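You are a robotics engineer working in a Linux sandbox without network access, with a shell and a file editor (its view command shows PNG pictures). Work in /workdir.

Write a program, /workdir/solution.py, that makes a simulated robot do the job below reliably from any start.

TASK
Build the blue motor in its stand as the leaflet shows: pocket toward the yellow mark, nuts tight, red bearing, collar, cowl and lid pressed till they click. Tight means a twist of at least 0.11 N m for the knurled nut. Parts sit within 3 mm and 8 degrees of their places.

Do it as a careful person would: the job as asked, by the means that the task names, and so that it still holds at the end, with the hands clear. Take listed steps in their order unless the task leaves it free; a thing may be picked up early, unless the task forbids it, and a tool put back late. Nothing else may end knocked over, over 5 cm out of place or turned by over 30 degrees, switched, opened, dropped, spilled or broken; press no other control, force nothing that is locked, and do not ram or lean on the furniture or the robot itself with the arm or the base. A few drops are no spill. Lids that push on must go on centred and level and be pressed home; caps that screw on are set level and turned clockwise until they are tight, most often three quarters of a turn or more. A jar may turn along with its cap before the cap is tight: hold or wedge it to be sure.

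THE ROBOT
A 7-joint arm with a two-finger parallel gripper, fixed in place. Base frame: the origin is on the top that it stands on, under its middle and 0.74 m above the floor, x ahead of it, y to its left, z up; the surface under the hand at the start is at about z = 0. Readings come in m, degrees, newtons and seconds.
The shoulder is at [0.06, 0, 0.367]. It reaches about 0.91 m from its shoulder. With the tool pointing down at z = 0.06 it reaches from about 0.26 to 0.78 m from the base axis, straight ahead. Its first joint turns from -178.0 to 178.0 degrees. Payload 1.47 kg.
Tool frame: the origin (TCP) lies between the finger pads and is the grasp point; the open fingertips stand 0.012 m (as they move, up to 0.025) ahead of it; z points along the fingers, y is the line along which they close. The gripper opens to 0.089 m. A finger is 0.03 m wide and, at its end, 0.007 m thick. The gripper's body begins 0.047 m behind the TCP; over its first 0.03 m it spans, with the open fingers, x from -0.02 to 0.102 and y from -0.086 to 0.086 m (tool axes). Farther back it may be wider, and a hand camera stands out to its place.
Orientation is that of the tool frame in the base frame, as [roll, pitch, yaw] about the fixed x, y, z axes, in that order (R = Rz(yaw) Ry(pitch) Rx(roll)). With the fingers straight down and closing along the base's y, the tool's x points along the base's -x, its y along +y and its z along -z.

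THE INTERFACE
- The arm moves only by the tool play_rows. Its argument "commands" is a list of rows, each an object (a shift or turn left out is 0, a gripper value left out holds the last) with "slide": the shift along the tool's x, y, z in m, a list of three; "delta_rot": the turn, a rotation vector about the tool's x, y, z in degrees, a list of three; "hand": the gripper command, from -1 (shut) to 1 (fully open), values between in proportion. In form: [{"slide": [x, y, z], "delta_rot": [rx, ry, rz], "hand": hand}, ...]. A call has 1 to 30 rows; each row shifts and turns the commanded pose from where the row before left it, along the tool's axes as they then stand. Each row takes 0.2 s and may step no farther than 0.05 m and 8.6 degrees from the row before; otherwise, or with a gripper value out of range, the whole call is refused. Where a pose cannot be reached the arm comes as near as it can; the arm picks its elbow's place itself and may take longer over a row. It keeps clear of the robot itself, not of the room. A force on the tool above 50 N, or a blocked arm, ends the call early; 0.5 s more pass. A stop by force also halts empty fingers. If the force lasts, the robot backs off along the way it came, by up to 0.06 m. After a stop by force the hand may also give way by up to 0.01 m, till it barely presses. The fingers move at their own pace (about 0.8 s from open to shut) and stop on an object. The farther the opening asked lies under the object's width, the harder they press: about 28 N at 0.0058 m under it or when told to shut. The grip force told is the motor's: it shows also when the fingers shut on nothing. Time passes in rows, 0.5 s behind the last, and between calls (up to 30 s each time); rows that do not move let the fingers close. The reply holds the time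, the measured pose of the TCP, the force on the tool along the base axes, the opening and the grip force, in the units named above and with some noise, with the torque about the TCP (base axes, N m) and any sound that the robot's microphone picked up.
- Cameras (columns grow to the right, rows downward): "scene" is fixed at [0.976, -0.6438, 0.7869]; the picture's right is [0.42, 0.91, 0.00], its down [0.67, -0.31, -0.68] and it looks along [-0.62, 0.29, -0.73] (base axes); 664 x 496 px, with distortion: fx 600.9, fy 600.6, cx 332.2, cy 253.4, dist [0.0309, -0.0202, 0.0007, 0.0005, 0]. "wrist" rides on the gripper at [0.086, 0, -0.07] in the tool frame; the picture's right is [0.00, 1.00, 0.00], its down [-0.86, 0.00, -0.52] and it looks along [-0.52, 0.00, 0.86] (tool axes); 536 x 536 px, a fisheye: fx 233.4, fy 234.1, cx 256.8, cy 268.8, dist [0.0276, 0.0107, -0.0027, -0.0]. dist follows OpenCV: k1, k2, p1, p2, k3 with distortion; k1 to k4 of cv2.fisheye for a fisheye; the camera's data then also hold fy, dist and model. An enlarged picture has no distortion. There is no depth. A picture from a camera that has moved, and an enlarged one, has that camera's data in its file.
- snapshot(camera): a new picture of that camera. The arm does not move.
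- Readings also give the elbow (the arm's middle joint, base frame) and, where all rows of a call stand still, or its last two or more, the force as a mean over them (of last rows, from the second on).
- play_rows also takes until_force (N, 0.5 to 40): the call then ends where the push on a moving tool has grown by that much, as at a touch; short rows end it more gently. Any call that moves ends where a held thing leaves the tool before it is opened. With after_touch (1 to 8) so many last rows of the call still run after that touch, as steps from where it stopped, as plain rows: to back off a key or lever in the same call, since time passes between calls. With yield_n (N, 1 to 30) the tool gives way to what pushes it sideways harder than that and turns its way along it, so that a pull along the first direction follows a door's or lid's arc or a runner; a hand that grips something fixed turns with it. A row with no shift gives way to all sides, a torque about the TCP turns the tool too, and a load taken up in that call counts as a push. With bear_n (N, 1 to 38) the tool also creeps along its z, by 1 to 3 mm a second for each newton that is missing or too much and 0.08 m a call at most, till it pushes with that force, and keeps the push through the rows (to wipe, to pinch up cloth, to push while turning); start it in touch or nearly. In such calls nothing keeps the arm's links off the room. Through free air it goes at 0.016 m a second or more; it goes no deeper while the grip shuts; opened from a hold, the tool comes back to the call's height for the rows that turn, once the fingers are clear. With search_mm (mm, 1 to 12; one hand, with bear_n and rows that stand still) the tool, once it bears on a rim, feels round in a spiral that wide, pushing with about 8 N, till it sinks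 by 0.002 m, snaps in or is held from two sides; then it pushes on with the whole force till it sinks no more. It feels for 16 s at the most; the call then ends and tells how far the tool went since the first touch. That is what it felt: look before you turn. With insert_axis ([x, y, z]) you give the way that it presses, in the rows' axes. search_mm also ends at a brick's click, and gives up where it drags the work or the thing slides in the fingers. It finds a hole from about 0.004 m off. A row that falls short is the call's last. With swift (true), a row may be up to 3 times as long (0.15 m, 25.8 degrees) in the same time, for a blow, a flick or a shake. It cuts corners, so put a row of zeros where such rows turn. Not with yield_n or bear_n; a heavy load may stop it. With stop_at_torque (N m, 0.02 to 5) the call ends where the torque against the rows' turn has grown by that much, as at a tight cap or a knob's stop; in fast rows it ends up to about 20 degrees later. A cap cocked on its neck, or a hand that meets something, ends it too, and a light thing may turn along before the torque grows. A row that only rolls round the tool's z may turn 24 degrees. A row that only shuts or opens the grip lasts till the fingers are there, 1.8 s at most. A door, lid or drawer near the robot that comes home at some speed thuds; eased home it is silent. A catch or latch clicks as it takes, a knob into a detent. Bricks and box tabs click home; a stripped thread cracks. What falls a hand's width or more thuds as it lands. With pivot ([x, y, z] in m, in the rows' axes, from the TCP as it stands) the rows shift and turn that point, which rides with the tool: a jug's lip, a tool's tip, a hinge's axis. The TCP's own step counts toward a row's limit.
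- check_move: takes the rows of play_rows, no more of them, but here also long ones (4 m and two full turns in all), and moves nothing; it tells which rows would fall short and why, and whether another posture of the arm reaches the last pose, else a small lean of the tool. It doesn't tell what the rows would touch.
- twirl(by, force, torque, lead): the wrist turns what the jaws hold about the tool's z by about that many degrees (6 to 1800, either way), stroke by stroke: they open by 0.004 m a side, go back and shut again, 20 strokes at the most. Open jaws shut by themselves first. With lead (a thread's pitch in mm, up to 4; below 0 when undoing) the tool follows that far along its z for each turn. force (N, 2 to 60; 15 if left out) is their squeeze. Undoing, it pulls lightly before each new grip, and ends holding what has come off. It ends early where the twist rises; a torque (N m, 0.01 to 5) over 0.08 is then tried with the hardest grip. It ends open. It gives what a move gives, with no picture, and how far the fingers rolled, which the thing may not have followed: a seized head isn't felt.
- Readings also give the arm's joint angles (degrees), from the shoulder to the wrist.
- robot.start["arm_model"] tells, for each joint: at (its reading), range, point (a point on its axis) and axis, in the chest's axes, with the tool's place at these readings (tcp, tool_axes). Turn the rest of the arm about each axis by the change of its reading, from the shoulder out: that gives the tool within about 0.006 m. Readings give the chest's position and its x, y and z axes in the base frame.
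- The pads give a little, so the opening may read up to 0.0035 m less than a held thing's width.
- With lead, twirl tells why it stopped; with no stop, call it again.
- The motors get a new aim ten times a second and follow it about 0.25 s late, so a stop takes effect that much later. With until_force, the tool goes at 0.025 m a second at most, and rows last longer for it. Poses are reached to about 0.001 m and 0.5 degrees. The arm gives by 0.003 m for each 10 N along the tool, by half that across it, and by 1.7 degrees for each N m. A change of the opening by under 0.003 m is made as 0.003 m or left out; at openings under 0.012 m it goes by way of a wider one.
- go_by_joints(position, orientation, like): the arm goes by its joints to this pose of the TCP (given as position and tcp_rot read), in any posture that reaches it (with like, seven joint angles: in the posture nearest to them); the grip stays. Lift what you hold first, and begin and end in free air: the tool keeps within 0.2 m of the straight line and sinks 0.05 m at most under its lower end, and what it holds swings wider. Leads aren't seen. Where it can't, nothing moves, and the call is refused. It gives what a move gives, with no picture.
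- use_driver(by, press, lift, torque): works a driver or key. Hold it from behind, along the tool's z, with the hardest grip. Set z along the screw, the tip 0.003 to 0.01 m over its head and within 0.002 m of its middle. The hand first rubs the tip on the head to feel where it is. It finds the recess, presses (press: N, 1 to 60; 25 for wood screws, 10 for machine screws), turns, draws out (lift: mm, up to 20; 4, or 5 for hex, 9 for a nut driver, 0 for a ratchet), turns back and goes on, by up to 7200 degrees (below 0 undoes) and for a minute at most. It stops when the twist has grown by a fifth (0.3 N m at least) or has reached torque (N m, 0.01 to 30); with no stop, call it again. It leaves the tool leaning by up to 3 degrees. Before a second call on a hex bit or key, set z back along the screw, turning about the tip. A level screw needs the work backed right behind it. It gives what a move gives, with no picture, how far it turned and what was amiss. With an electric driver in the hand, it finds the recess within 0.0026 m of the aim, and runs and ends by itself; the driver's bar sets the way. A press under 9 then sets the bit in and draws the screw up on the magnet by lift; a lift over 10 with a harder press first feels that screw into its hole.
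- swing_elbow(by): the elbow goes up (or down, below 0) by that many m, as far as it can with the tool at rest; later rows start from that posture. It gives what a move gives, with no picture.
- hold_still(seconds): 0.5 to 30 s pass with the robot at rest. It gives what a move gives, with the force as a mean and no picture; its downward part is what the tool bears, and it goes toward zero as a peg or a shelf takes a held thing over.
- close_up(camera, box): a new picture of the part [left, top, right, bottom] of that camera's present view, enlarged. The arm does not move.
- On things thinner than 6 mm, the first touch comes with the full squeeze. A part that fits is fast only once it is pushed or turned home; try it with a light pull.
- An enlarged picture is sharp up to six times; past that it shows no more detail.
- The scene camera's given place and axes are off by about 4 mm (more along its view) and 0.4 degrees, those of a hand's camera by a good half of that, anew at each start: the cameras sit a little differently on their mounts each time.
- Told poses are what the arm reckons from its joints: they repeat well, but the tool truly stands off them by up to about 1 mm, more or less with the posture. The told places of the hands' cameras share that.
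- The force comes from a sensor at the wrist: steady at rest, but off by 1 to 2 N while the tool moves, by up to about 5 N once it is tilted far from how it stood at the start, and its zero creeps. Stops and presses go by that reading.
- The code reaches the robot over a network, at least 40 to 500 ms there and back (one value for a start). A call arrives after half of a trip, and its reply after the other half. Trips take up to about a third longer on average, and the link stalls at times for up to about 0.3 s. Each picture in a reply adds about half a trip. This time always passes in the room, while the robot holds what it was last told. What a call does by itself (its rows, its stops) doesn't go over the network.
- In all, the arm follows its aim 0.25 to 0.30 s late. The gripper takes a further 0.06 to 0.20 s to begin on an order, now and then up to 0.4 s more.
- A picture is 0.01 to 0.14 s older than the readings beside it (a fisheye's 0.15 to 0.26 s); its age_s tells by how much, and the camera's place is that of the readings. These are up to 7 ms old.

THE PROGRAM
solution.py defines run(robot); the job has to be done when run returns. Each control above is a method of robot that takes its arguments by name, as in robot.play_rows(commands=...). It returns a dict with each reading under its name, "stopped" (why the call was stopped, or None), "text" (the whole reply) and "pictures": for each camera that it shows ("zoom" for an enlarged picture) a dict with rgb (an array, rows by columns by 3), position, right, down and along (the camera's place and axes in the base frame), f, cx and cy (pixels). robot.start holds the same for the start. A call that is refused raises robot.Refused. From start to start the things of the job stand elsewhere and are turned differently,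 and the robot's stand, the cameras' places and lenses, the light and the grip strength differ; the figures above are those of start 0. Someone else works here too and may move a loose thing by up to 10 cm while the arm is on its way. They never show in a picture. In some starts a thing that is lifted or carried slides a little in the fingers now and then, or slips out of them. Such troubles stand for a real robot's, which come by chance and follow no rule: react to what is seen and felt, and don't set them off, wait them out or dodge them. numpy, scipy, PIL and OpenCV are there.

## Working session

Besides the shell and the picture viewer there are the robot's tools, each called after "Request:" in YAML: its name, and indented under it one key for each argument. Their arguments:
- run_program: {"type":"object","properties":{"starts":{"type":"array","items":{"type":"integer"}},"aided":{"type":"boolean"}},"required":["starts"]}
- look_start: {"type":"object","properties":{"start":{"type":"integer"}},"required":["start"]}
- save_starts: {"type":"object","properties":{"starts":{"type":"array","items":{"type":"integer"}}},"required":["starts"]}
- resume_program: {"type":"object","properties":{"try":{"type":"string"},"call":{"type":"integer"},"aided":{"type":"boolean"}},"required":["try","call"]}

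Start 0 reads:
time: 0.0
position: [0.4168, -0.2012, 0.3545]
tcp_rot: [-180.0, 0.0, -180.0]
ft_force: [0.0, 0.0, 0.0]
moment: [0.0, 0.0, 0.0]
grip_width: 0.0888
grip_force: 0.0
joint angles: [-60.9, -14.3, 28.9, 125.4, 7.5, 67.4, 144.3]
elbow: [0.0692, 0.0372, 0.662]
chest position: [-0.0001, 0.0001, 0.367]
chest axes: [[1.0, 0.0, 0.0], [0.0, 1.0, 0.0], [0.0, 0.0, 1.0]]
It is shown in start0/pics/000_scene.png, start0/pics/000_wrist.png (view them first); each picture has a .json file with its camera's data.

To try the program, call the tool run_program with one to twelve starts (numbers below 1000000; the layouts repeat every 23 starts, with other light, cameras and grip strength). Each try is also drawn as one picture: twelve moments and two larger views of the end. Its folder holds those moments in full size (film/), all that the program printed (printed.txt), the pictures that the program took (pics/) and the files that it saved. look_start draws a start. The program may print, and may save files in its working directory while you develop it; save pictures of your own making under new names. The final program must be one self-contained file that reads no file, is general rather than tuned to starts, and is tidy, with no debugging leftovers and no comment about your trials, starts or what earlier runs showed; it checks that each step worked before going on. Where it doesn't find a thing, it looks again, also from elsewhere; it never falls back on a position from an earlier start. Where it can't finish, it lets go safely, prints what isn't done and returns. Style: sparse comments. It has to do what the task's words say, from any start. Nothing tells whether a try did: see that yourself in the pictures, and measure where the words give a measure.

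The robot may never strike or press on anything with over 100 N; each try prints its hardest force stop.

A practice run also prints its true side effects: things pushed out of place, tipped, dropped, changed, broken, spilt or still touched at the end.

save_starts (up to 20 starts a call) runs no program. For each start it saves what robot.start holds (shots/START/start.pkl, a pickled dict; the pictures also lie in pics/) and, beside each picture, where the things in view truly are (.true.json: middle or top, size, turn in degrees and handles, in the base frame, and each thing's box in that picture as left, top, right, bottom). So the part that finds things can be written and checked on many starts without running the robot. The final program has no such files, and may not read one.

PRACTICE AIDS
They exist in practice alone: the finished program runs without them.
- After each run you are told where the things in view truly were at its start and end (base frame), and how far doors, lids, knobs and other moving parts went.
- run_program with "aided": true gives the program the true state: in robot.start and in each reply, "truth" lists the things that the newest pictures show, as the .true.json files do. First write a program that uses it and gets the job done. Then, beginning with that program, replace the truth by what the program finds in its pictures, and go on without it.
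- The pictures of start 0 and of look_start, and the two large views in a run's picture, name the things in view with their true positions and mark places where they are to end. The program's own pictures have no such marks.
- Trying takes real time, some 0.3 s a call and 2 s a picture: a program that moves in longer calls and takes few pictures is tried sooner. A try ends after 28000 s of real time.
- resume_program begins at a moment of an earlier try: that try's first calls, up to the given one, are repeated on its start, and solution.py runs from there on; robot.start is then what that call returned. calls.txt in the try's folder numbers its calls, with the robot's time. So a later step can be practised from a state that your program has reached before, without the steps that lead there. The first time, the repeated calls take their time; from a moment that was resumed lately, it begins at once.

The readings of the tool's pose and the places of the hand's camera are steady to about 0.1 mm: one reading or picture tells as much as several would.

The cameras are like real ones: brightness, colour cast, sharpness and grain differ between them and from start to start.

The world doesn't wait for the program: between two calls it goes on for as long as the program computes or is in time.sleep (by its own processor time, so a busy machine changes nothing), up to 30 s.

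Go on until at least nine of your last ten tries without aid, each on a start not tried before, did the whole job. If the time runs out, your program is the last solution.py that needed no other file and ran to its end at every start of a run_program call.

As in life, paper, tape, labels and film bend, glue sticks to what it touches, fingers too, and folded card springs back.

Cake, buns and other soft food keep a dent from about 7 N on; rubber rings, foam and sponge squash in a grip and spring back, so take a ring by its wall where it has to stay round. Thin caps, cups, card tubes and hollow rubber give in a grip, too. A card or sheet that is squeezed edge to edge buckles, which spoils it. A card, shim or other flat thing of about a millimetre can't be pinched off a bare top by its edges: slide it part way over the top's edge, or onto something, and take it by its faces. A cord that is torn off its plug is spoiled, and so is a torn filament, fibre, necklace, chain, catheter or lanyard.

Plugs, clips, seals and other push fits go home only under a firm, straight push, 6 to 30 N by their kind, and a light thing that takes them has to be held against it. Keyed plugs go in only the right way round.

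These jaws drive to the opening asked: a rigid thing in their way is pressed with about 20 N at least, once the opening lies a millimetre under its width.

```bash
cd /workdir; ls -laR . | head -50; cat start0/pics/*.json; nproc; free -g; python3 -c "import cv2, scipy, numpy; print(cv2.__version__, scipy.__version__, numpy.__version__)"; pip list 2>/dev/null
```

```text
.:
total 16
drwxr-xr-x  4 agent agent 4096 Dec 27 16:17 .
drwxr-xr-x 22 root  root  4096 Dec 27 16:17 ..
drwxr-xr-x  2 agent agent 4096 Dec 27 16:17 pics
drwxr-xr-x  3 agent agent 4096 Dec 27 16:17 start0

./pics:
total 8
drwxr-xr-x 2 agent agent 4096 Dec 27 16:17 .
drwxr-xr-x 4 agent agent 4096 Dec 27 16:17 ..

./start0:
total 12
drwxr-xr-x 3 agent agent 4096 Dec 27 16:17 .
drwxr-xr-x 4 agent agent 4096 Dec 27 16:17 ..
drwxr-xr-x 2 agent agent 4096 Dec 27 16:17 pics

./start0/pics:
total 972
drwxr-xr-x 2 agent agent   4096 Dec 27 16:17 .
drwxr-xr-x 3 agent agent   4096 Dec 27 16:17 ..
-rw-r--r-- 1 agent agent    273 Jan  1  1970 000_scene.json
-rw-r--r-- 1 agent agent 546892 Jan  1  1970 000_scene.png
-rw-r--r-- 1 agent agent    271 Jan  1  1970 000_wrist.json
-rw-r--r-- 1 agent agent 429829 Jan  1  1970 000_wrist.png
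{"position": [0.976, -0.6438, 0.7869], "right": [0.423, 0.9061, 0.0], "down": [0.6651, -0.3105, -0.6791], "along": [-0.6153, 0.2873, -0.734], "f": 600.9, "cx": 332.2, "cy": 253.4, "fy": 600.6, "dist": [0.0309, -0.0202, 0.0007, 0.0005, 0], "model": "radial", "age_s": 0.049}{"position": [0.3294, -0.2013, 0.4253], "right": [-0.0004, 1.0, 0.0009], "down": [0.8555, -0.0002, 0.5179], "along": [0.5179, 0.0009, -0.8555], "f": 233.4, "cx": 256.8, "cy": 268.8, "fy": 234.1, "dist": [0.0276, 0.0107, -0.0027, -0.0], "model": "fisheye", "age_s": 0.233}2
               total        used        free      shared  buff/cache   available
Mem:               3           0           3           0           0           3
Swap:              0           0           0
4.12.0 1.16.1 2.3.5
```

View /workdir/start0/pics/000_scene.png

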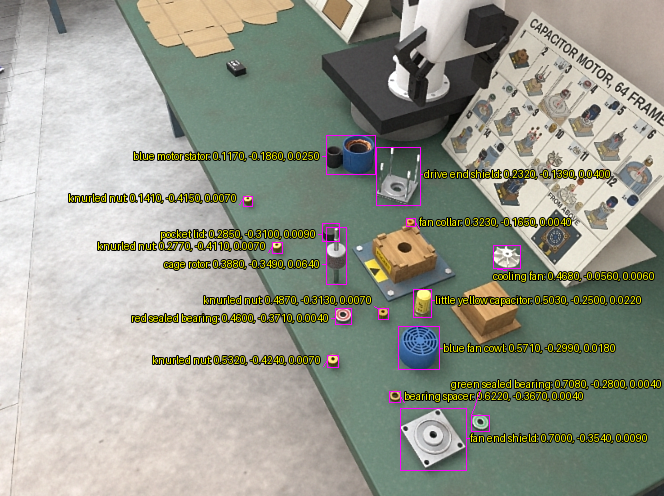

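View /workdir/start0/pics/000_wrist.png

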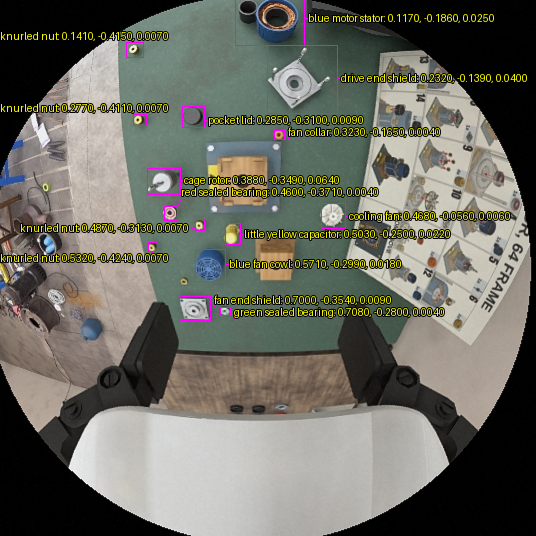

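Request:
save_starts:
  starts: [0,1,2,3,4,5,6,7,8,9,10,11,12,13,14,15,16,17,18,19]

```text
shots/0: start.pkl, pics/000_scene.true.json, pics/000_wrist.true.json
shots/1: start.pkl, pics/000_scene.true.json, pics/000_wrist.true.json
shots/2: start.pkl, pics/000_scene.true.json, pics/000_wrist.true.json
shots/3: start.pkl, pics/000_scene.true.json, pics/000_wrist.true.json
shots/4: start.pkl, pics/000_scene.true.json, pics/000_wrist.true.json
shots/5: start.pkl, pics/000_scene.true.json, pics/000_wrist.true.json
shots/6: start.pkl, pics/000_scene.true.json, pics/000_wrist.true.json
shots/7: start.pkl, pics/000_scene.true.json, pics/000_wrist.true.json
shots/8: start.pkl, pics/000_scene.true.json, pics/000_wrist.true.json
shots/9: start.pkl, pics/000_scene.true.json, pics/000_wrist.true.json
shots/10: start.pkl, pics/000_scene.true.json, pics/000_wrist.true.json
shots/11: start.pkl, pics/000_scene.true.json, pics/000_wrist.true.json
shots/12: start.pkl, pics/000_scene.true.json, pics/000_wrist.true.json
shots/13: start.pkl, pics/000_scene.true.json, pics/000_wrist.true.json
shots/14: start.pkl, pics/000_scene.true.json, pics/000_wrist.true.json
shots/15: start.pkl, pics/000_scene.true.json, pics/000_wrist.true.json
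shots/16: start.pkl, pics/000_scene.true.json, pics/000_wrist.true.json
shots/17: start.pkl, pics/000_scene.true.json, pics/000_wrist.true.json
shots/18: start.pkl, pics/000_scene.true.json, pics/000_wrist.true.json
shots/19: start.pkl, pics/000_scene.true.json, pics/000_wrist.true.json
```

```bash
cd /workdir; ls -R shots | head -30; ls pics | head
```

```text
shots:
0
1
10
11
12
13
14
15
16
17
18
19
2
3
4
5
6
7
8
9

shots/0:
pics
start.pkl

shots/0/pics:
000_scene.json
000_scene.png
000_scene.true.json
```

```bash
cd /workdir; cat shots/0/pics/000_scene.true.json; echo; python3 -c "
import pickle
d=pickle.load(open('shots/0/start.pkl','rb'))
for k,v in d.items():
    if k=='pictures':
        for c,p in v.items(): print(c,{a:(b if a!='rgb' else b.shape) for a,b in p.items()})
    else: print(k,v)
"
```

```text
{"time_s": 0.0, "things": [{"name": "drive end shield", "centre": [0.232, -0.139, 0.04], "size": [0.064, 0.064, 0.079], "yaw": 130.0, "tilt": 0, "foot_top_z": [0.0, 0.079], "box": [376, 147, 420, 205]}, {"name": "blue motor stator", "centre": [0.117, -0.186, 0.025], "size": [0.062, 0.095, 0.05], "yaw": -27.0, "tilt": 0, "foot_top_z": [0.0, 0.05], "box": [326, 135, 375, 174]}, {"name": "cage rotor", "centre": [0.388, -0.349, 0.064], "size": [0.033, 0.033, 0.128], "yaw": -56.0, "tilt": 0, "foot_top_z": [0.0, 0.128], "box": [326, 227, 346, 284]}, {"name": "bearing spacer", "centre": [0.622, -0.367, 0.004], "size": [0.015, 0.015, 0.007], "yaw": -162.0, "tilt": 0, "foot_top_z": [0.0, 0.007], "box": [389, 391, 400, 402]}, {"name": "green sealed bearing", "centre": [0.708, -0.28, 0.004], "size": [0.022, 0.022, 0.007], "yaw": 99.0, "tilt": 0, "foot_top_z": [0.0, 0.007], "box": [471, 415, 489, 431]}, {"name": "fan end shield", "centre": [0.7, -0.354, 0.009], "size": [0.064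, 0.064, 0.017], "yaw": -89.0, "tilt": 0, "foot_top_z": [0.0, 0.017], "box": [400, 408, 466, 470]}, {"name": "cooling fan", "centre": [0.468, -0.056, 0.006], "size": [0.045, 0.045, 0.012], "yaw": -32.0, "tilt": 0, "foot_top_z": [0.0, 0.012], "box": [493, 245, 520, 268]}, {"name": "little yellow capacitor", "centre": [0.503, -0.25, 0.022], "size": [0.022, 0.022, 0.044], "yaw": 134.0, "tilt": 0, "foot_top_z": [0.0, 0.044], "box": [413, 289, 431, 317]}, {"name": "red sealed bearing", "centre": [0.46, -0.371, 0.004], "size": [0.026, 0.026, 0.008], "yaw": -106.0, "tilt": 0, "foot_top_z": [0.0, 0.008], "box": [335, 308, 351, 324]}, {"name": "knurled nut", "centre": [0.487, -0.313, 0.007], "size": [0.016, 0.016, 0.014], "yaw": -172.0, "tilt": 0, "foot_top_z": [0.0, 0.014], "box": [378, 308, 388, 319]}, {"name": "knurled nut", "centre": [0.277, -0.411, 0.007], "size": [0.016, 0.016, 0.014], "yaw": 16.0, "tilt": 0, "foot_top_z": [0.0, 0.014], "box": [272, 242, 282, 253]}, {"name": "knurled nut", "centre": [0.532, -0.424, 0.007], "size": [0.016, 0.016, 0.014], "yaw": -74.0, "tilt": 0, "foot_top_z": [0.0, 0.014], "box": [327, 355, 338, 367]}, {"name": "knurled nut", "centre": [0.141, -0.415, 0.007], "size": [0.016, 0.016, 0.014], "yaw": -118.0, "tilt": 0, "foot_top_z": [0.0, 0.014], "box": [243, 196, 252, 206]}, {"name": "fan collar", "centre": [0.323, -0.165, 0.004], "size": [0.015, 0.015, 0.008], "yaw": 43.0, "tilt": 0, "foot_top_z": [0.0, 0.008], "box": [406, 218, 415, 226]}, {"name": "blue fan cowl", "centre": [0.571, -0.299, 0.018], "size": [0.057, 0.057, 0.036], "yaw": -66.0, "tilt": 0, "foot_top_z": [0.0, 0.036], "box": [398, 326, 439, 369]}, {"name": "pocket lid", "centre": [0.285, -0.31, 0.009], "size": [0.03, 0.03, 0.018], "yaw": 15.0, "tilt": 0, "foot_top_z": [0.0, 0.018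], "box": [322, 223, 339, 241]}]}
stopped None
text time: 0.0
position: [0.4168, -0.2012, 0.3545]
tcp_rot: [-180.0, 0.0, -180.0]
ft_force: [0.0, 0.0, 0.0]
moment: [0.0, 0.0, 0.0]
grip_width: 0.0888
grip_force: 0.0
joint angles: [-60.9, -14.3, 28.9, 125.4, 7.5, 67.4, 144.3]
elbow: [0.0692, 0.0372, 0.662]
chest position: [-0.0001, 0.0001, 0.367]
chest axes: [[1.0, 0.0, 0.0], [0.0, 1.0, 0.0], [0.0, 0.0, 1.0]]
time 0.0
position [0.4168, -0.2012, 0.3545]
tcp_rot [-180.0, 0.0, -180.0]
ft_force [0.0, 0.0, 0.0]
moment [0.0, 0.0, 0.0]
grip_width 0.0888
grip_force 0.0
joint angles [-60.9, -14.3, 28.9, 125.4, 7.5, 67.4, 144.3]
elbow [0.0692, 0.0372, 0.662]
chest position [-0.0001, 0.0001, 0.367]
chest axes [[1.0, 0.0, 0.0], [0.0, 1.0, 0.0], [0.0, 0.0, 1.0]]
scene {'position': array([ 0.976 , -0.6438,  0.7869]), 'right': array([0.423 , 0.9061, 0.    ]), 'down': array([ 0.6651, -0.3105, -0.6791]), 'along': array([-0.6153,  0.2873, -0.734 ]), 'f': 600.9, 'cx': 332.2, 'cy': 253.4, 'fy': 600.6, 'dist': array([ 0.0309, -0.0202,  0.0007,  0.0005,  0.    ]), 'model': 'radial', 'age_s': 0.049, 'rgb': (496, 664, 3)}
wrist {'position': array([ 0.3294, -0.2013,  0.4253]), 'right': array([-4.e-04,  1.e+00,  9.e-04]), 'down': array([ 8.555e-01, -2.000e-04,  5.179e-01]), 'along': array([ 0.5179,  0.0009, -0.8555]), 'f': 233.4, 'cx': 256.8, 'cy': 268.8, 'fy': 234.1, 'dist': array([ 0.0276,  0.0107, -0.0027, -0.    ]), 'model': 'fisheye', 'age_s': 0.233, 'rgb': (536, 536, 3)}
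arm_model {'at': [-60.95, -14.34, 28.86, 125.44, 7.45, 67.38, 144.27], 'range': [[-175.0, 175.0], [-116.0, 118.0], [-175.0, 175.0], [-3.0, 181.0], [-175.0, 175.0], [-95.0, 178.0], [-175.0, 175.0]], 'point': [[0.06, 0.0, 0.0], [0.06, 0.0, 0.0], [0.0248, 0.0634, 0.2839], [0.0685, 0.0368, 0.2953], [0.355, -0.1569, 0.2344], [0.355, -0.1569, 0.2344], [0.4167, -0.2012, 0.1373]], 'axis': [[0.0, 0.0, 1.0], [0.8742, 0.4856, 0.0], [-0.1203, 0.2165, 0.9688], [0.5385, 0.8341, -0.1196], [0.7492, -0.5389, -0.385], [0.584, 0.8118, 0.0001], [-0.0003, 0.0003, -1.0]], 'slides': [False, False, False, False, False, False, False], 'tcp': [0.4167, -0.2012, -0.0125], 'tool_axes': [[-1.0, -0.0001, 0.0003], [-0.0001, 1.0, 0.0003], [-0.0003, 0.0003, -1.0]]}
```

Request:
save_starts:
  starts: [20,21,22]

```text
shots/20: start.pkl, pics/000_scene.true.json, pics/000_wrist.true.json
shots/21: start.pkl, pics/000_scene.true.json, pics/000_wrist.true.json
shots/22: start.pkl, pics/000_scene.true.json, pics/000_wrist.true.json
```

```bash
cd /workdir; mkdir -p v; python3 -c "
import cv2,numpy as np
for g in range(4):
    ims=[cv2.imread(f'shots/{i}/pics/000_scene.png') for i in range(g*6,min(23,g*6+6))]
    print([i.shape for i in ims])
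    H=max(i.shape[0] for i in ims);W=max(i.shape[1] for i in ims)
    o=np.zeros((2*H,3*W,3),np.uint8)
    for k,i in enumerate(ims): o[k//3*H:k//3*H+i.shape[0],k%3*W:k%3*W+i.shape[1]]=i
    cv2.imwrite(f'v/sc{g}.png',o)
"
```

```text
[(496, 664, 3), (496, 664, 3), (496, 664, 3), (496, 664, 3), (496, 664, 3), (496, 664, 3)]
[(496, 664, 3), (496, 664, 3), (496, 664, 3), (496, 664, 3), (496, 664, 3), (496, 664, 3)]
[(496, 664, 3), (496, 664, 3), (496, 664, 3), (496, 664, 3), (496, 664, 3), (496, 664, 3)]
[(496, 664, 3), (496, 664, 3), (496, 664, 3), (496, 664, 3), (496, 664, 3)]
```

View /workdir/v/sc0.png

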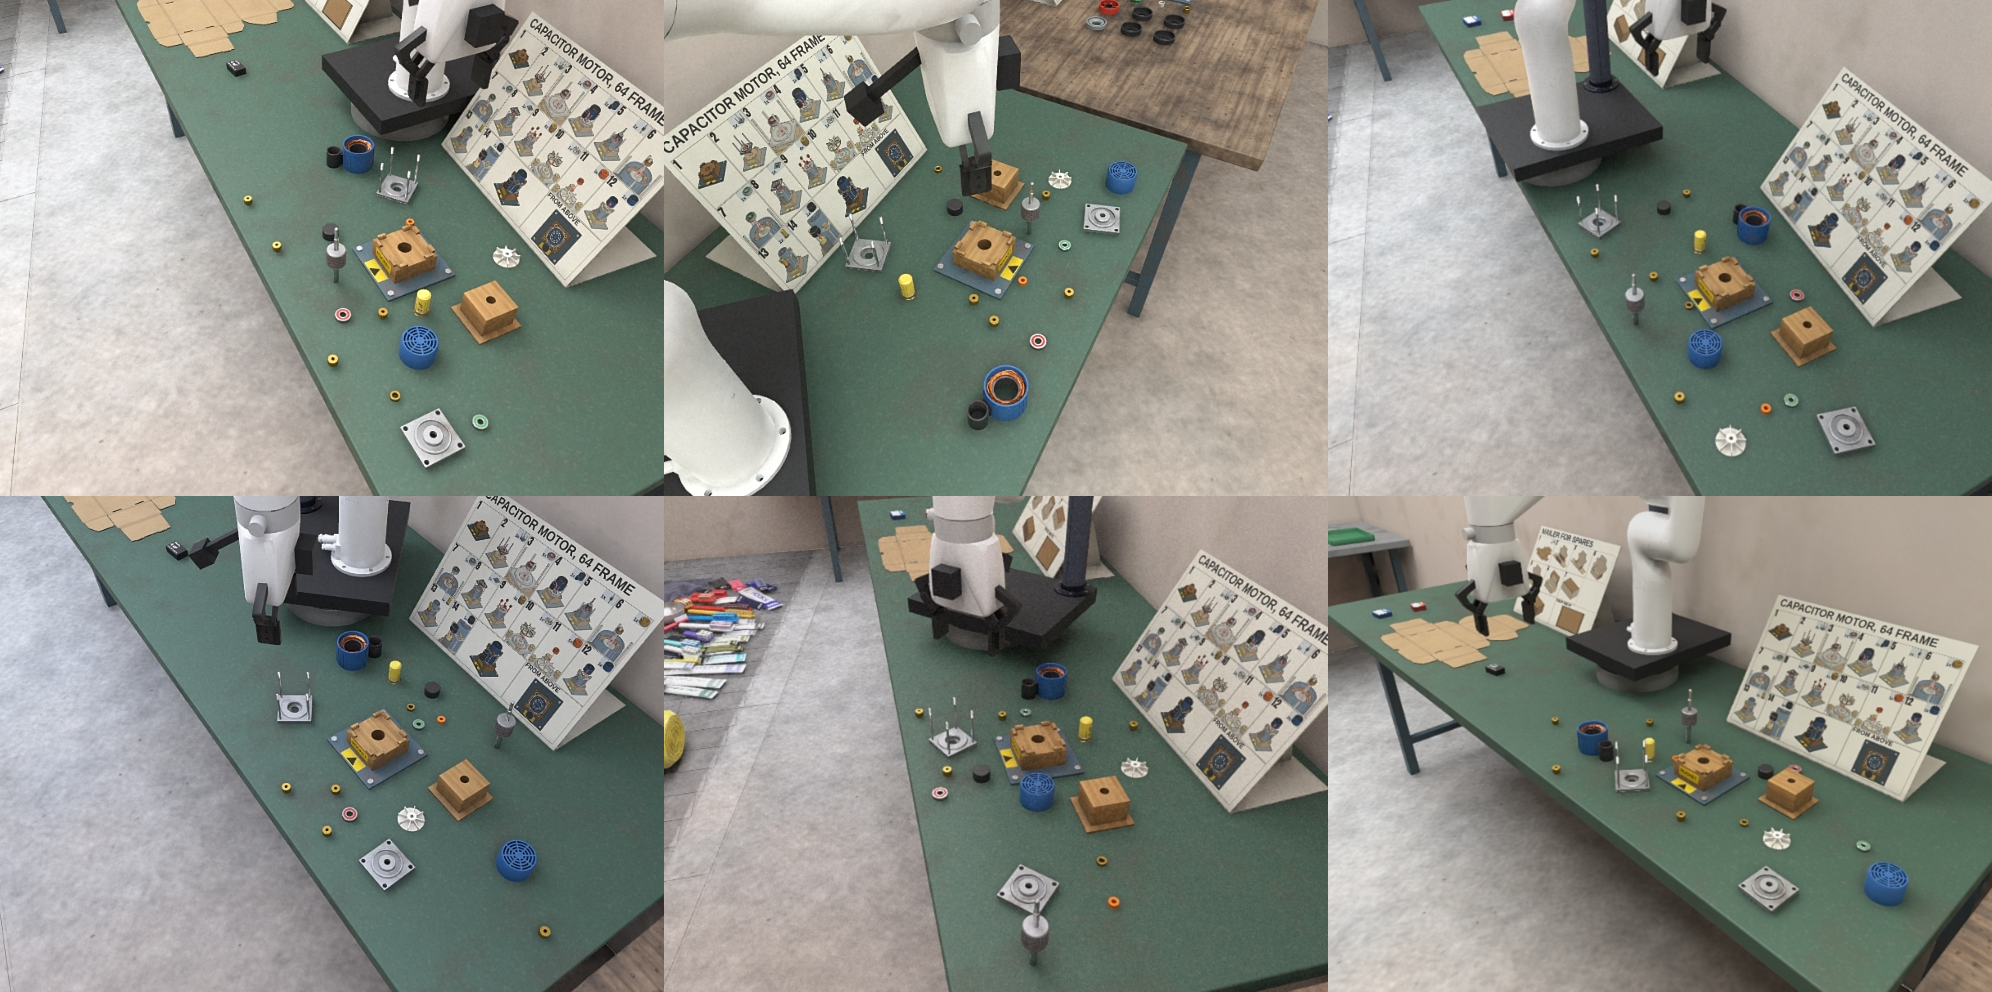

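View /workdir/v/sc1.png

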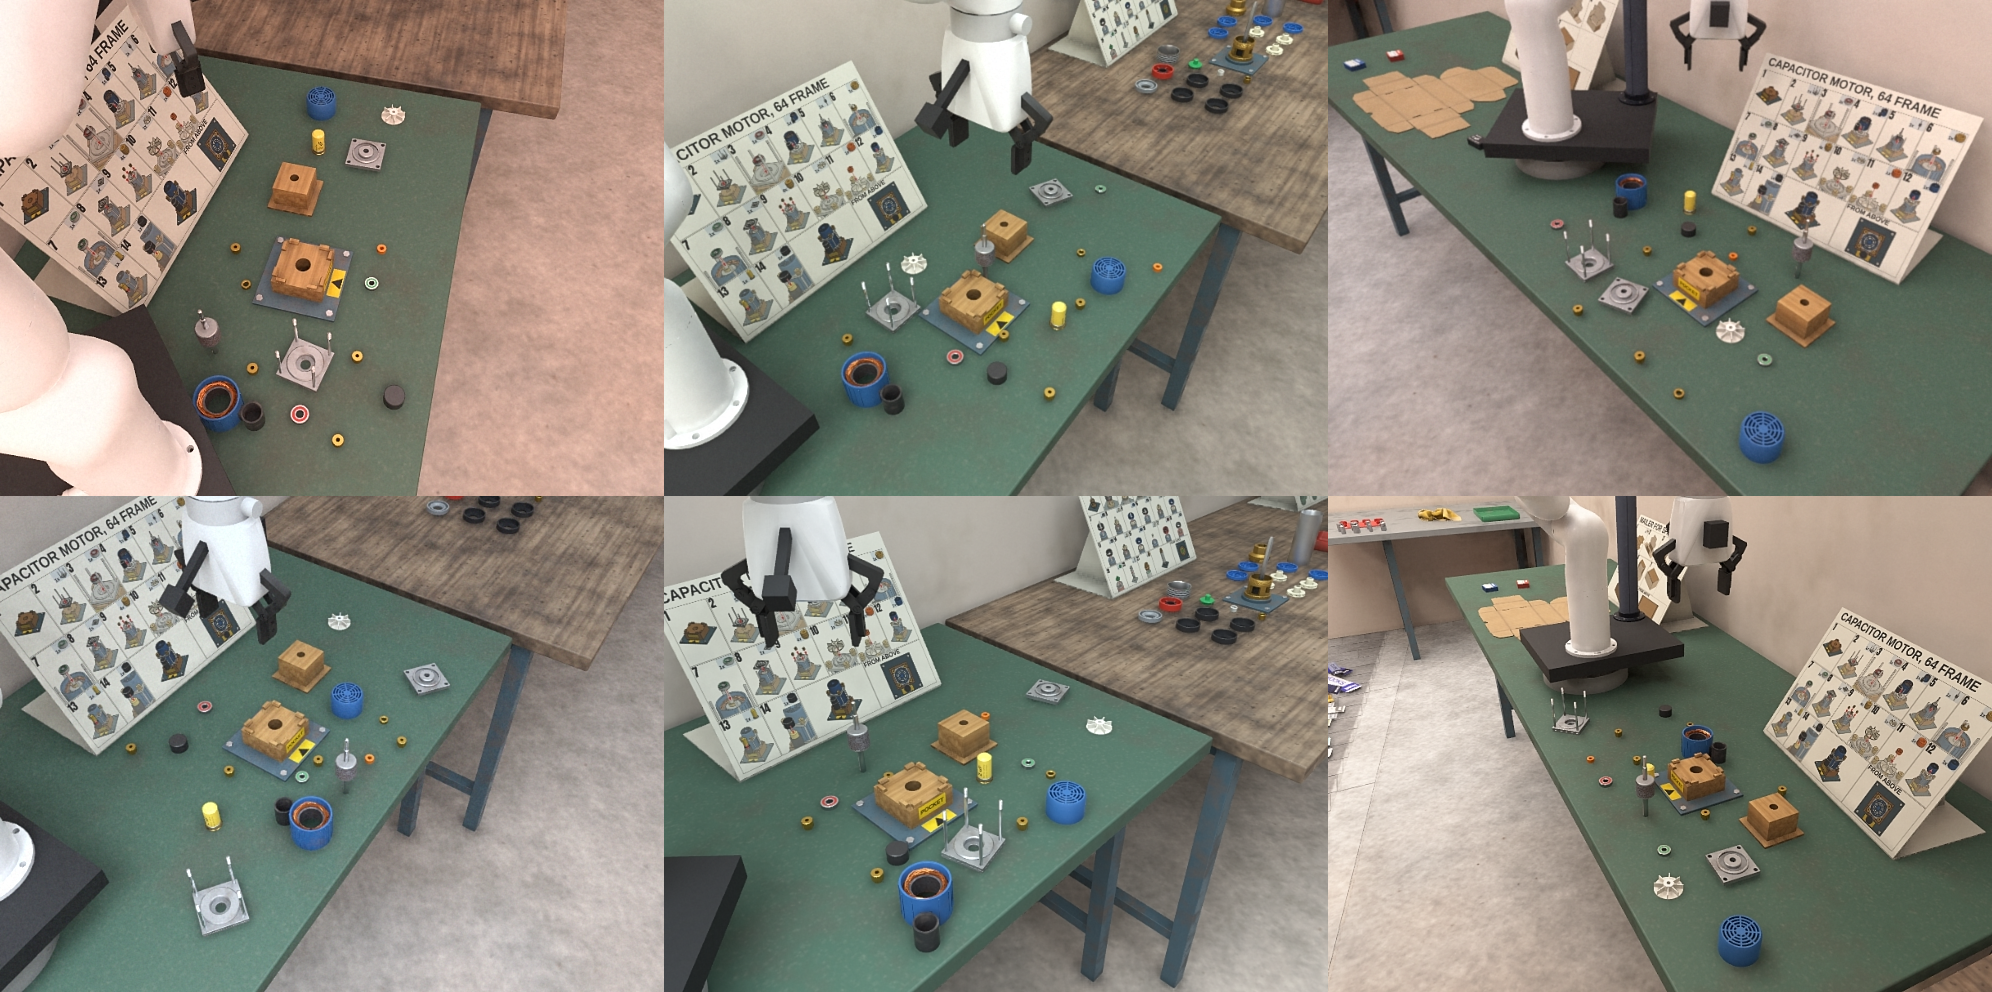

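```bash
cd /workdir; python3 -c "
import pickle,json,numpy as np
for i in range(23):
    d=pickle.load(open(f'shots/{i}/start.pkl','rb'))
    t={}
    th=json.load(open(f'shots/{i}/pics/000_scene.true.json'))['things']
    th2=json.load(open(f'shots/{i}/pics/000_wrist.true.json'))['things']
    P=np.array([x['centre'] for x in th+th2])
    r=np.hypot(P[:,0],P[:,1])
    print(i,d['position'],d['tcp_rot'],d['chest position'],d['pictures']['scene']['position'],round(d['pictures']['scene']['f']),round(d['pictures']['wrist']['f']),len(th),len(th2),P.min(0)[:2],P.max(0)[:2],r.min().round(3),r.max().round(3), min(x['foot_top_z'][0] for x in th),max(x['tilt'] for x in th))
"
```

```text
0 [0.4168, -0.2012, 0.3545] [-180.0, 0.0, -180.0] [-0.0001, 0.0001, 0.367] [ 0.976  -0.6438  0.7869] 601 233 16 16 [ 0.117 -0.424] [ 0.708 -0.056] 0.22 0.784 0.0 0
1 [0.3865, 0.1325, 0.3651] [180.0, 0.0, -180.0] [-0.0001, -0.0001, 0.367] [ 0.2874 -0.3097  0.7572] 546 233 16 16 [ 0.248 -0.002] [0.749 0.51 ] 0.378 0.835 0.0 0
2 [0.3267, 0.1431, 0.3574] [-180.0, -0.1, 179.9] [0.0, -0.0002, 0.3669] [ 1.1307 -0.3192  0.8164] 581 233 16 16 [ 0.271 -0.06 ] [0.875 0.263] 0.271 0.885 0.0 0
3 [0.0083, -0.4456, 0.3339] [-180.0, 0.0, -179.9] [-0.0001, 0.0001, 0.3671] [ 0.2092 -1.0753  0.9146] 620 233 16 16 [-0.007 -0.7  ] [ 0.452 -0.186] 0.207 0.833 0.0 0
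4 [0.4669, 0.2591, 0.2619] [-180.0, -0.1, -180.0] [0.0001, 0.0, 0.3669] [1.1005 0.7003 0.6739] 590 233 16 16 [0.183 0.081] [0.734 0.577] 0.308 0.903 0.0 0
5 [0.0991, -0.4125, 0.2683] [180.0, 0.0, -180.0] [0.0001, -0.0001, 0.367] [ 1.0415 -0.8978  0.6291] 550 233 16 16 [ 0.076 -0.427] [ 0.839 -0.075] 0.28 0.874 0.0 0
6 [0.3048, 0.3804, 0.321] [-180.0, 0.0, -180.0] [0.0001, 0.0001, 0.3668] [ 0.1581 -0.2489  0.8178] 596 233 16 16 [ 0.178 -0.056] [0.698 0.51 ] 0.186 0.817 0.0 0
7 [0.4512, -0.1621, 0.3348] [-180.0, 0.0, 180.0] [-0.0001, 0.0, 0.3668] [-0.0303 -0.5468  0.7491] 593 233 16 16 [ 0.24 -0.32] [0.852 0.028] 0.265 0.861 0.0 0
8 [0.1169, 0.3405, 0.2777] [-180.0, 0.0, -180.0] [0.0, 0.0001, 0.3671] [1.1904 0.3004 0.6938] 581 233 16 16 [0.198 0.043] [0.741 0.499] 0.265 0.847 0.0 0
9 [0.4451, -0.1273, 0.2929] [180.0, 0.0, 180.0] [-0.0, -0.0, 0.367] [-0.036  -0.5913  0.7972] 626 233 16 16 [ 0.209 -0.308] [0.825 0.06 ] 0.323 0.826 0.0 0
10 [0.2975, -0.2083, 0.2961] [-180.0, 0.0, -179.9] [-0.0002, -0.0001, 0.3669] [-0.3774 -0.3945  0.6033] 630 233 16 16 [ 0.127 -0.607] [ 0.658 -0.154] 0.327 0.844 0.0 0
11 [0.4575, 0.0694, 0.3453] [179.9, 0.0, 180.0] [0.0001, 0.0001, 0.3671] [ 1.2941 -0.4104  0.642 ] 559 233 16 16 [ 0.232 -0.136] [0.895 0.159] 0.26 0.9 0.0 0
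12 [0.2816, 0.299, 0.3203] [180.0, 0.0, -180.0] [0.0, 0.0, 0.3669] [ 0.2907 -0.314   0.6415] 596 233 16 16 [0.031 0.241] [0.602 0.685] 0.331 0.813 0.0 0
13 [0.2266, -0.321, 0.2976] [180.0, 0.0, 180.0] [-0.0, 0.0, 0.3671] [ 0.9715 -0.4173  0.8943] 569 233 16 16 [ 0.158 -0.357] [ 0.747 -0.024] 0.222 0.821 0.0 0
14 [0.3032, -0.3069, 0.3401] [-180.0, 0.0, 179.9] [-0.0001, -0.0, 0.3669] [ 1.0969 -0.8067  0.342 ] 648 233 16 16 [ 0.11  -0.321] [0.825 0.011] 0.193 0.867 0.0 0
15 [0.4578, 0.0693, 0.3608] [180.0, 0.0, 179.9] [0.0001, 0.0001, 0.3671] [ 1.0273 -0.8495  0.6781] 588 233 16 16 [ 0.08  -0.427] [ 0.803 -0.053] 0.293 0.864 0.0 0
16 [0.2815, -0.4087, 0.2572] [-180.0, 0.0, -180.0] [-0.0002, 0.0001, 0.367] [ 0.8774 -0.6624  0.673 ] 523 233 16 16 [ 0.118 -0.284] [0.7   0.035] 0.251 0.744 0.0 0
17 [0.3631, 0.1288, 0.3373] [-179.8, -0.1, 180.0] [0.0, -0.0, 0.367] [1.0918 0.5782 0.8341] 573 233 16 16 [0.116 0.065] [0.686 0.58 ] 0.272 0.862 0.0 0
18 [0.0581, 0.3636, 0.3404] [-179.9, 0.1, -179.9] [-0.0002, 0.0001, 0.3669] [0.8425 0.5029 0.8587] 532 233 16 16 [0.034 0.186] [0.567 0.726] 0.248 0.802 0.0 0
19 [0.1574, 0.4539, 0.3563] [180.0, 0.0, -180.0] [0.0002, -0.0001, 0.3668] [1.2231 0.5089 0.7506] 585 233 16 16 [0.368 0.083] [0.731 0.571] 0.377 0.883 0.0 0
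20 [0.4875, -0.2187, 0.2656] [180.0, 0.0, -179.9] [0.0001, -0.0001, 0.367] [ 1.1991 -0.585   0.3889] 592 233 16 16 [ 0.203 -0.219] [0.852 0.174] 0.207 0.874 0.0 0
21 [0.0631, -0.3652, 0.3191] [180.0, 0.0, -180.0] [-0.0, -0.0, 0.367] [ 0.4296 -1.1151  0.7985] 611 233 16 16 [ 0.048 -0.604] [ 0.586 -0.175] 0.284 0.811 0.0 0
22 [0.2445, 0.2921, 0.3359] [-180.0, 0.0, -180.0] [-0.0001, 0.0, 0.367] [ 0.4864 -0.3669  0.7247] 672 233 16 16 [0.161 0.093] [0.708 0.574] 0.218 0.843 0.0 0
```

```bash
cd /workdir; cat > solution.py <<'E'
import numpy as np, cv2
def run(robot):
    print([a for a in dir(robot) if not a.startswith('_')])
    print(robot.start.get('truth'))
    n=0
    for box in ([400,90,660,310],[400,100,510,190],[480,110,590,200],[550,130,660,220],[390,160,500,250],[460,180,570,270],[540,200,650,290],[500,210,610,300]):
        r=robot.close_up(camera='scene',box=box)
        z=r['pictures']['zoom']
        print({k:(v if k!='rgb' else v.shape) for k,v in z.items()})
        print(r['text'])
E
```

```text
(no output)
```

Request:
run_program:
  starts: [5]
  aided: true

```text
start 5: the program ran to its end; ended at 3 s after 8 calls; force stops 0; side effects: none; picture: runs/003_start5/film.png
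truly, at the start (base frame, m): drive end shield middle [0.369, -0.338, 0.04], turned -38.0 degrees; blue motor stator middle [0.234, -0.317, 0.025], turned 85.0 degrees; cage rotor middle [0.339, -0.152, 0.064], turned -6.0 degrees; bearing spacer middle [0.597, -0.277, 0.004], turned -138.0 degrees; green sealed bearing middle [0.769, -0.179, 0.004], turned 89.0 degrees; fan end shield middle [0.722, -0.373, 0.009], turned 177.0 degrees; cooling fan middle [0.661, -0.269, 0.006], turned -165.0 degrees; little yellow capacitor middle [0.327, -0.255, 0.022], turned 59.0 degrees; red sealed bearing middle [0.56, -0.075, 0.004], turned 79.0 degrees; knurled nut middle [0.076, -0.316, 0.007], turned 156.0 degrees; knurled nut middle [0.228, -0.163, 0.007], turned 155.0 degrees; knurled nut middle [0.514, -0.349, 0.007], turned -121.0 degrees; knurled nut middle [0.243, -0.427, 0.007], turned -40.0 degrees; fan collar middle [0.372, -0.222, 0.004], turned -26.0 degrees; blue fan cowl middle [0.839, -0.244, 0.018], turned 27.0 degrees; pocket lid middle [0.529, -0.128, 0.009], turned 115.0 degrees
truly, at the end (base frame, m): drive end shield middle [0.369, -0.338, 0.04], turned -38.0 degrees; blue motor stator middle [0.234, -0.317, 0.025], turned 85.0 degrees; cage rotor middle [0.339, -0.152, 0.064], turned -6.0 degrees; bearing spacer middle [0.597, -0.277, 0.004], turned -138.0 degrees; green sealed bearing middle [0.769, -0.179, 0.004], turned 89.0 degrees; fan end shield middle [0.722, -0.373, 0.009], turned 177.0 degrees; cooling fan middle [0.661, -0.269, 0.006], turned -165.0 degrees; little yellow capacitor middle [0.327, -0.255, 0.022], turned 59.0 degrees; red sealed bearing middle [0.56, -0.075, 0.004], turned 79.0 degrees; knurled nut middle [0.076,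 -0.316, 0.007], turned 156.0 degrees; knurled nut middle [0.228, -0.163, 0.007], turned 155.0 degrees; knurled nut middle [0.514, -0.349, 0.007], turned -121.0 degrees; knurled nut middle [0.243, -0.427, 0.007], turned -40.0 degrees; fan collar middle [0.372, -0.222, 0.004], turned -26.0 degrees; blue fan cowl middle [0.839, -0.244, 0.018], turned 27.0 degrees; pocket lid middle [0.529, -0.128, 0.009], turned 115.0 degrees
03, 0.018], 'yaw': 115.0, 'tilt': 0, 'foot_top_z': [0.0, 0.018]}]
{'position': array([ 1.0415, -0.8978,  0.6291]), 'right': array([0.6884, 0.7253, 0.    ]), 'down': array([ 0.3825, -0.363 , -0.8497]), 'along': array([-0.6163,  0.5849, -0.5273]), 'f': 1246.7, 'cx': -105.1, 'cy': 369.6, 'age_s': 0.032, 'rgb': (498, 664, 3)}
2.27 times; it has an f, cx and cy of its own
{'position': array([ 1.0415, -0.8978,  0.6291]), 'right': array([0.6884, 0.7253, 0.    ]), 'down': array([ 0.3825, -0.363 , -0.8497]), 'along': array([-0.6163,  0.5849, -0.5273]), 'f': 3047.6, 'cx': -346.4, 'cy': 848.6, 'age_s': 0.046, 'rgb': (498, 664, 3)}
5.54 times; it has an f, cx and cy of its own
{'position': array([ 1.0415, -0.8978,  0.6291]), 'right': array([0.6884, 0.7253, 0.    ]), 'down': array([ 0.3825, -0.363 , -0.8497]), 'along': array([-0.6163,  0.5849, -0.5273]), 'f': 3047.6, 'cx': -785.6, 'cy': 792.5, 'age_s': 0.048, 'rgb': (498, 664, 3)}
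5.54 times; it has an f, cx and cy of its own
{'position': array([ 1.0415, -0.8978,  0.6291]), 'right': array([0.6884, 0.7253, 0.    ]), 'down': array([ 0.3825, -0.363 , -0.8497]), 'along': array([-0.6163,  0.5849, -0.5273]), 'f': 3055.9, 'cx': -1172.6, 'cy': 682.8, 'age_s': 0.033, 'rgb': (498, 664, 3)}
5.56 times; it has an f, cx and cy of its own
{'position': array([ 1.0415, -0.8978,  0.6291]), 'right': array([0.6884, 0.7253, 0.    ]), 'down': array([ 0.3825, -0.363 , -0.8497]), 'along': array([-0.6163,  0.5849, -0.5273]), 'f': 3044.9, 'cx': -290.9, 'cy': 516.9, 'age_s': 0.047, 'rgb': (498, 664, 3)}
5.54 times; it has an f, cx and cy of its own
{'position': array([ 1.0415, -0.8978,  0.6291]), 'right': array([0.6884, 0.7253, 0.    ]), 'down': array([ 0.3825, -0.363 , -0.8497]), 'along': array([-0.6163,  0.5849, -0.5273]), 'f': 3047.6, 'cx': -676.8, 'cy': 406.2, 'age_s': 0.029, 'rgb': (498, 664, 3)}
5.54 times; it has an f, cx and cy of its own
{'position': array([ 1.0415, -0.8978,  0.6291]), 'right': array([0.6884, 0.7253, 0.    ]), 'down': array([ 0.3825, -0.363 , -0.8497]), 'along': array([-0.6163,  0.5849, -0.5273]), 'f': 3055.9, 'cx': -1117.9, 'cy': 295.8, 'age_s': 0.043, 'rgb': (498, 664, 3)}
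5.56 times; it has an f, cx and cy of its own
{'position': array([ 1.0415, -0.8978,  0.6291]), 'right': array([0.6884, 0.7253, 0.    ]), 'down': array([ 0.3825, -0.363 , -0.8497]), 'along': array([-0.6163,  0.5849, -0.5273]), 'f': 3053.2, 'cx': -897.9, 'cy': 240.3, 'age_s': 0.038, 'rgb': (498, 664, 3)}
5.55 times; it has an f, cx and cy of its own
```

```bash
cd /workdir; ls -R runs/003_start5; head -c 1500 runs/003_start5/printed.txt; cat runs/003_start5/calls.txt
```

```text
runs/003_start5:
calls.txt
film
film.png
pics
printed.txt
solution.py

runs/003_start5/film:
00_0s.png
01_0s.png
02_0s.png
03_0s.png
04_0s.png
05_0s.png
06_3s.png
07_3s.png
08_3s.png
09_3s.png
10_3s.png
11_3s.png

runs/003_start5/pics:
000_scene.json
000_scene.png
000_wrist.json
000_wrist.png
001_zoom.json
001_zoom.png
002_zoom.json
002_zoom.png
003_zoom.json
003_zoom.png
004_zoom.json
004_zoom.png
005_zoom.json
005_zoom.png
006_zoom.json
006_zoom.png
007_zoom.json
007_zoom.png
008_zoom.json
008_zoom.png
['Refused', 'start']
[{'name': 'drive end shield', 'centre': [0.369, -0.338, 0.04], 'size': [0.064, 0.064, 0.079], 'yaw': -38.0, 'tilt': 0, 'foot_top_z': [0.0, 0.079]}, {'name': 'blue motor stator', 'centre': [0.234, -0.317, 0.025], 'size': [0.062, 0.095, 0.05], 'yaw': 85.0, 'tilt': 0, 'foot_top_z': [0.0, 0.05]}, {'name': 'cage rotor', 'centre': [0.339, -0.152, 0.064], 'size': [0.033, 0.033, 0.128], 'yaw': -6.0, 'tilt': 0, 'foot_top_z': [0.0, 0.128]}, {'name': 'bearing spacer', 'centre': [0.597, -0.277, 0.004], 'size': [0.015, 0.015, 0.007], 'yaw': -138.0, 'tilt': 0, 'foot_top_z': [0.0, 0.007]}, {'name': 'green sealed bearing', 'centre': [0.769, -0.179, 0.004], 'size': [0.022, 0.022, 0.007], 'yaw': 89.0, 'tilt': 0, 'foot_top_z': [0.0, 0.007]}, {'name': 'fan end shield', 'centre': [0.722, -0.373,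 0.009], 'size': [0.064, 0.064, 0.017], 'yaw': 177.0, 'tilt': 0, 'foot_top_z': [0.0, 0.017]}, {'name': 'cooling fan', 'centre': [0.661, -0.269, 0.006], 'size': [0.045, 0.045, 0.012], 'yaw': -165.0, 'tilt': 0, 'foot_top_z': [0.0, 0.012]}, {'name': 'little yellow capacitor', 'centre': [0.327, -0.255, 0.022], 'size': [0.022, 0.022, 0.044], 'yaw': 59.0, 'tilt': 0, 'foot_top_z': [0.0, 0.044]}, {'name': 'red sealed bearing', 'centre': [0.56, -0.075, 0.004], 'size': [0.026, 0.026, 0.008], 'yaw': 79.0, 'tilt': 0, 'foot_top_z': [0.0, 0.008]}, {'name': 'knurled nut', 'centre': [0.076, -0.316, 0.007], 'size': [0.016, 0.016, 0.014], 'yaw': 156.0, 'tilt': 0, 'foot_top_z': [0.0, 0.014]}, {'name': 'k1 0.1 s close_up
2 0.5 s close_up
3 0.9 s close_up
4 1.3 s close_up
5 1.7 s close_up
6 2.0 s close_up
7 2.4 s close_up
8 2.8 s close_up
```

View /workdir/runs/003_start5/film.png

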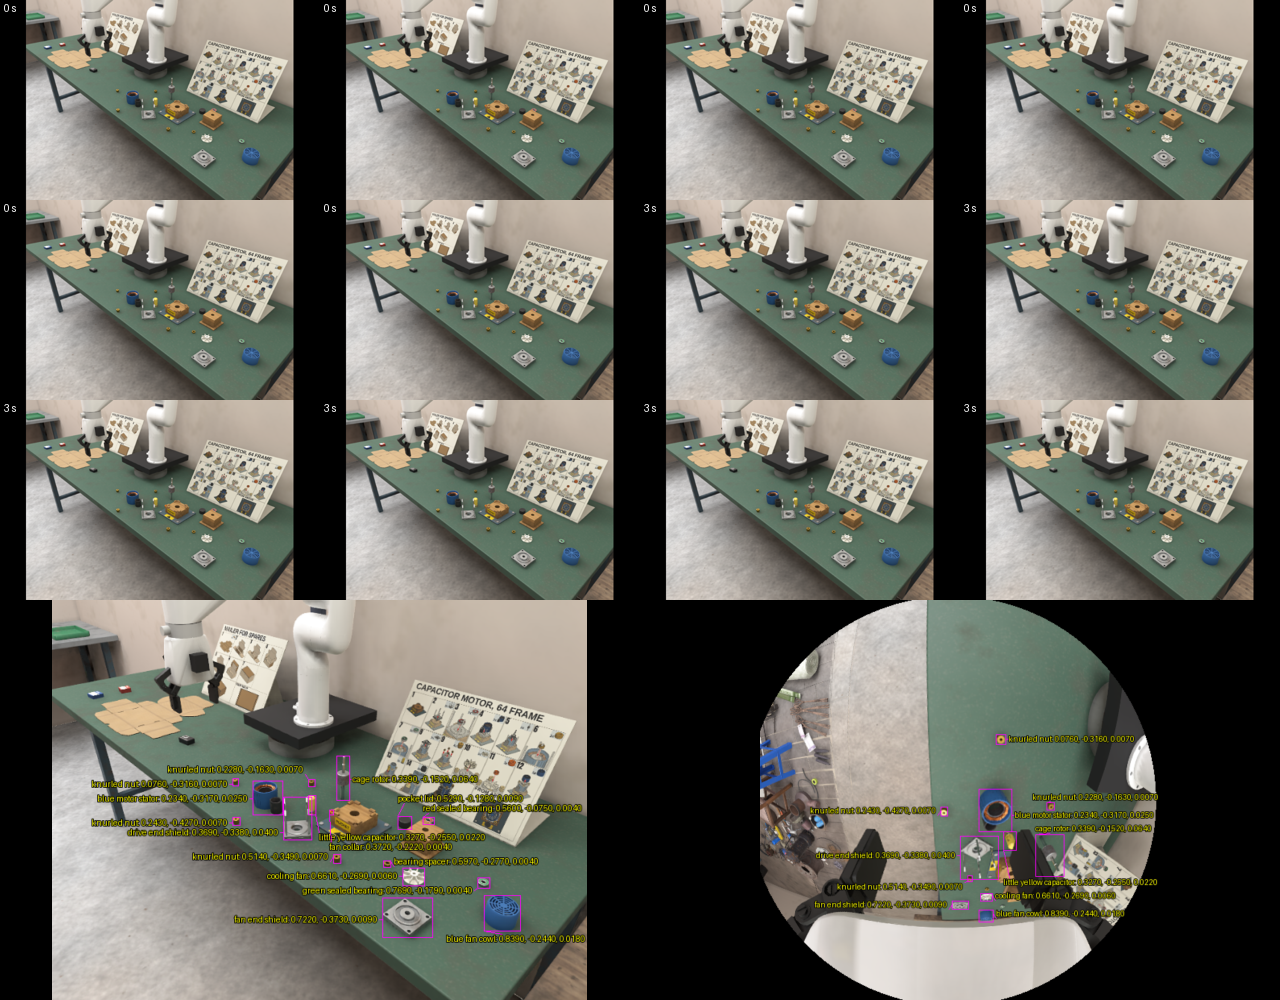

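```bash
cd /workdir; cat > mont.py <<'E'
import sys,cv2,numpy as np
def mont(files,out,cols=3,scale=1.0,label=True):
    ims=[cv2.imread(f) if isinstance(f,str) else f for f in files]
    if scale!=1: ims=[cv2.resize(i,None,fx=scale,fy=scale,interpolation=cv2.INTER_AREA if scale<1 else cv2.INTER_CUBIC) for i in ims]
    H=max(i.shape[0] for i in ims);W=max(i.shape[1] for i in ims)
    rows=(len(ims)+cols-1)//cols
    o=np.zeros((rows*H,cols*W,3),np.uint8)
    for k,i in enumerate(ims):
        o[k//cols*H:k//cols*H+i.shape[0],k%cols*W:k%cols*W+i.shape[1]]=i
        if label and isinstance(files[k],str): cv2.putText(o,files[k].split('/')[-1][:-4],(k%cols*W+3,k//cols*H+14),0,0.5,(0,255,255),1)
    cv2.imwrite(out,o)
if __name__=='__main__':
    mont(sys.argv[4:],sys.argv[1],int(sys.argv[2]),float(sys.argv[3]))
E
python3 mont.py v/a.png 3 1 runs/003_start5/pics/00[2-7]_zoom.png
```

```text
(no output)
```

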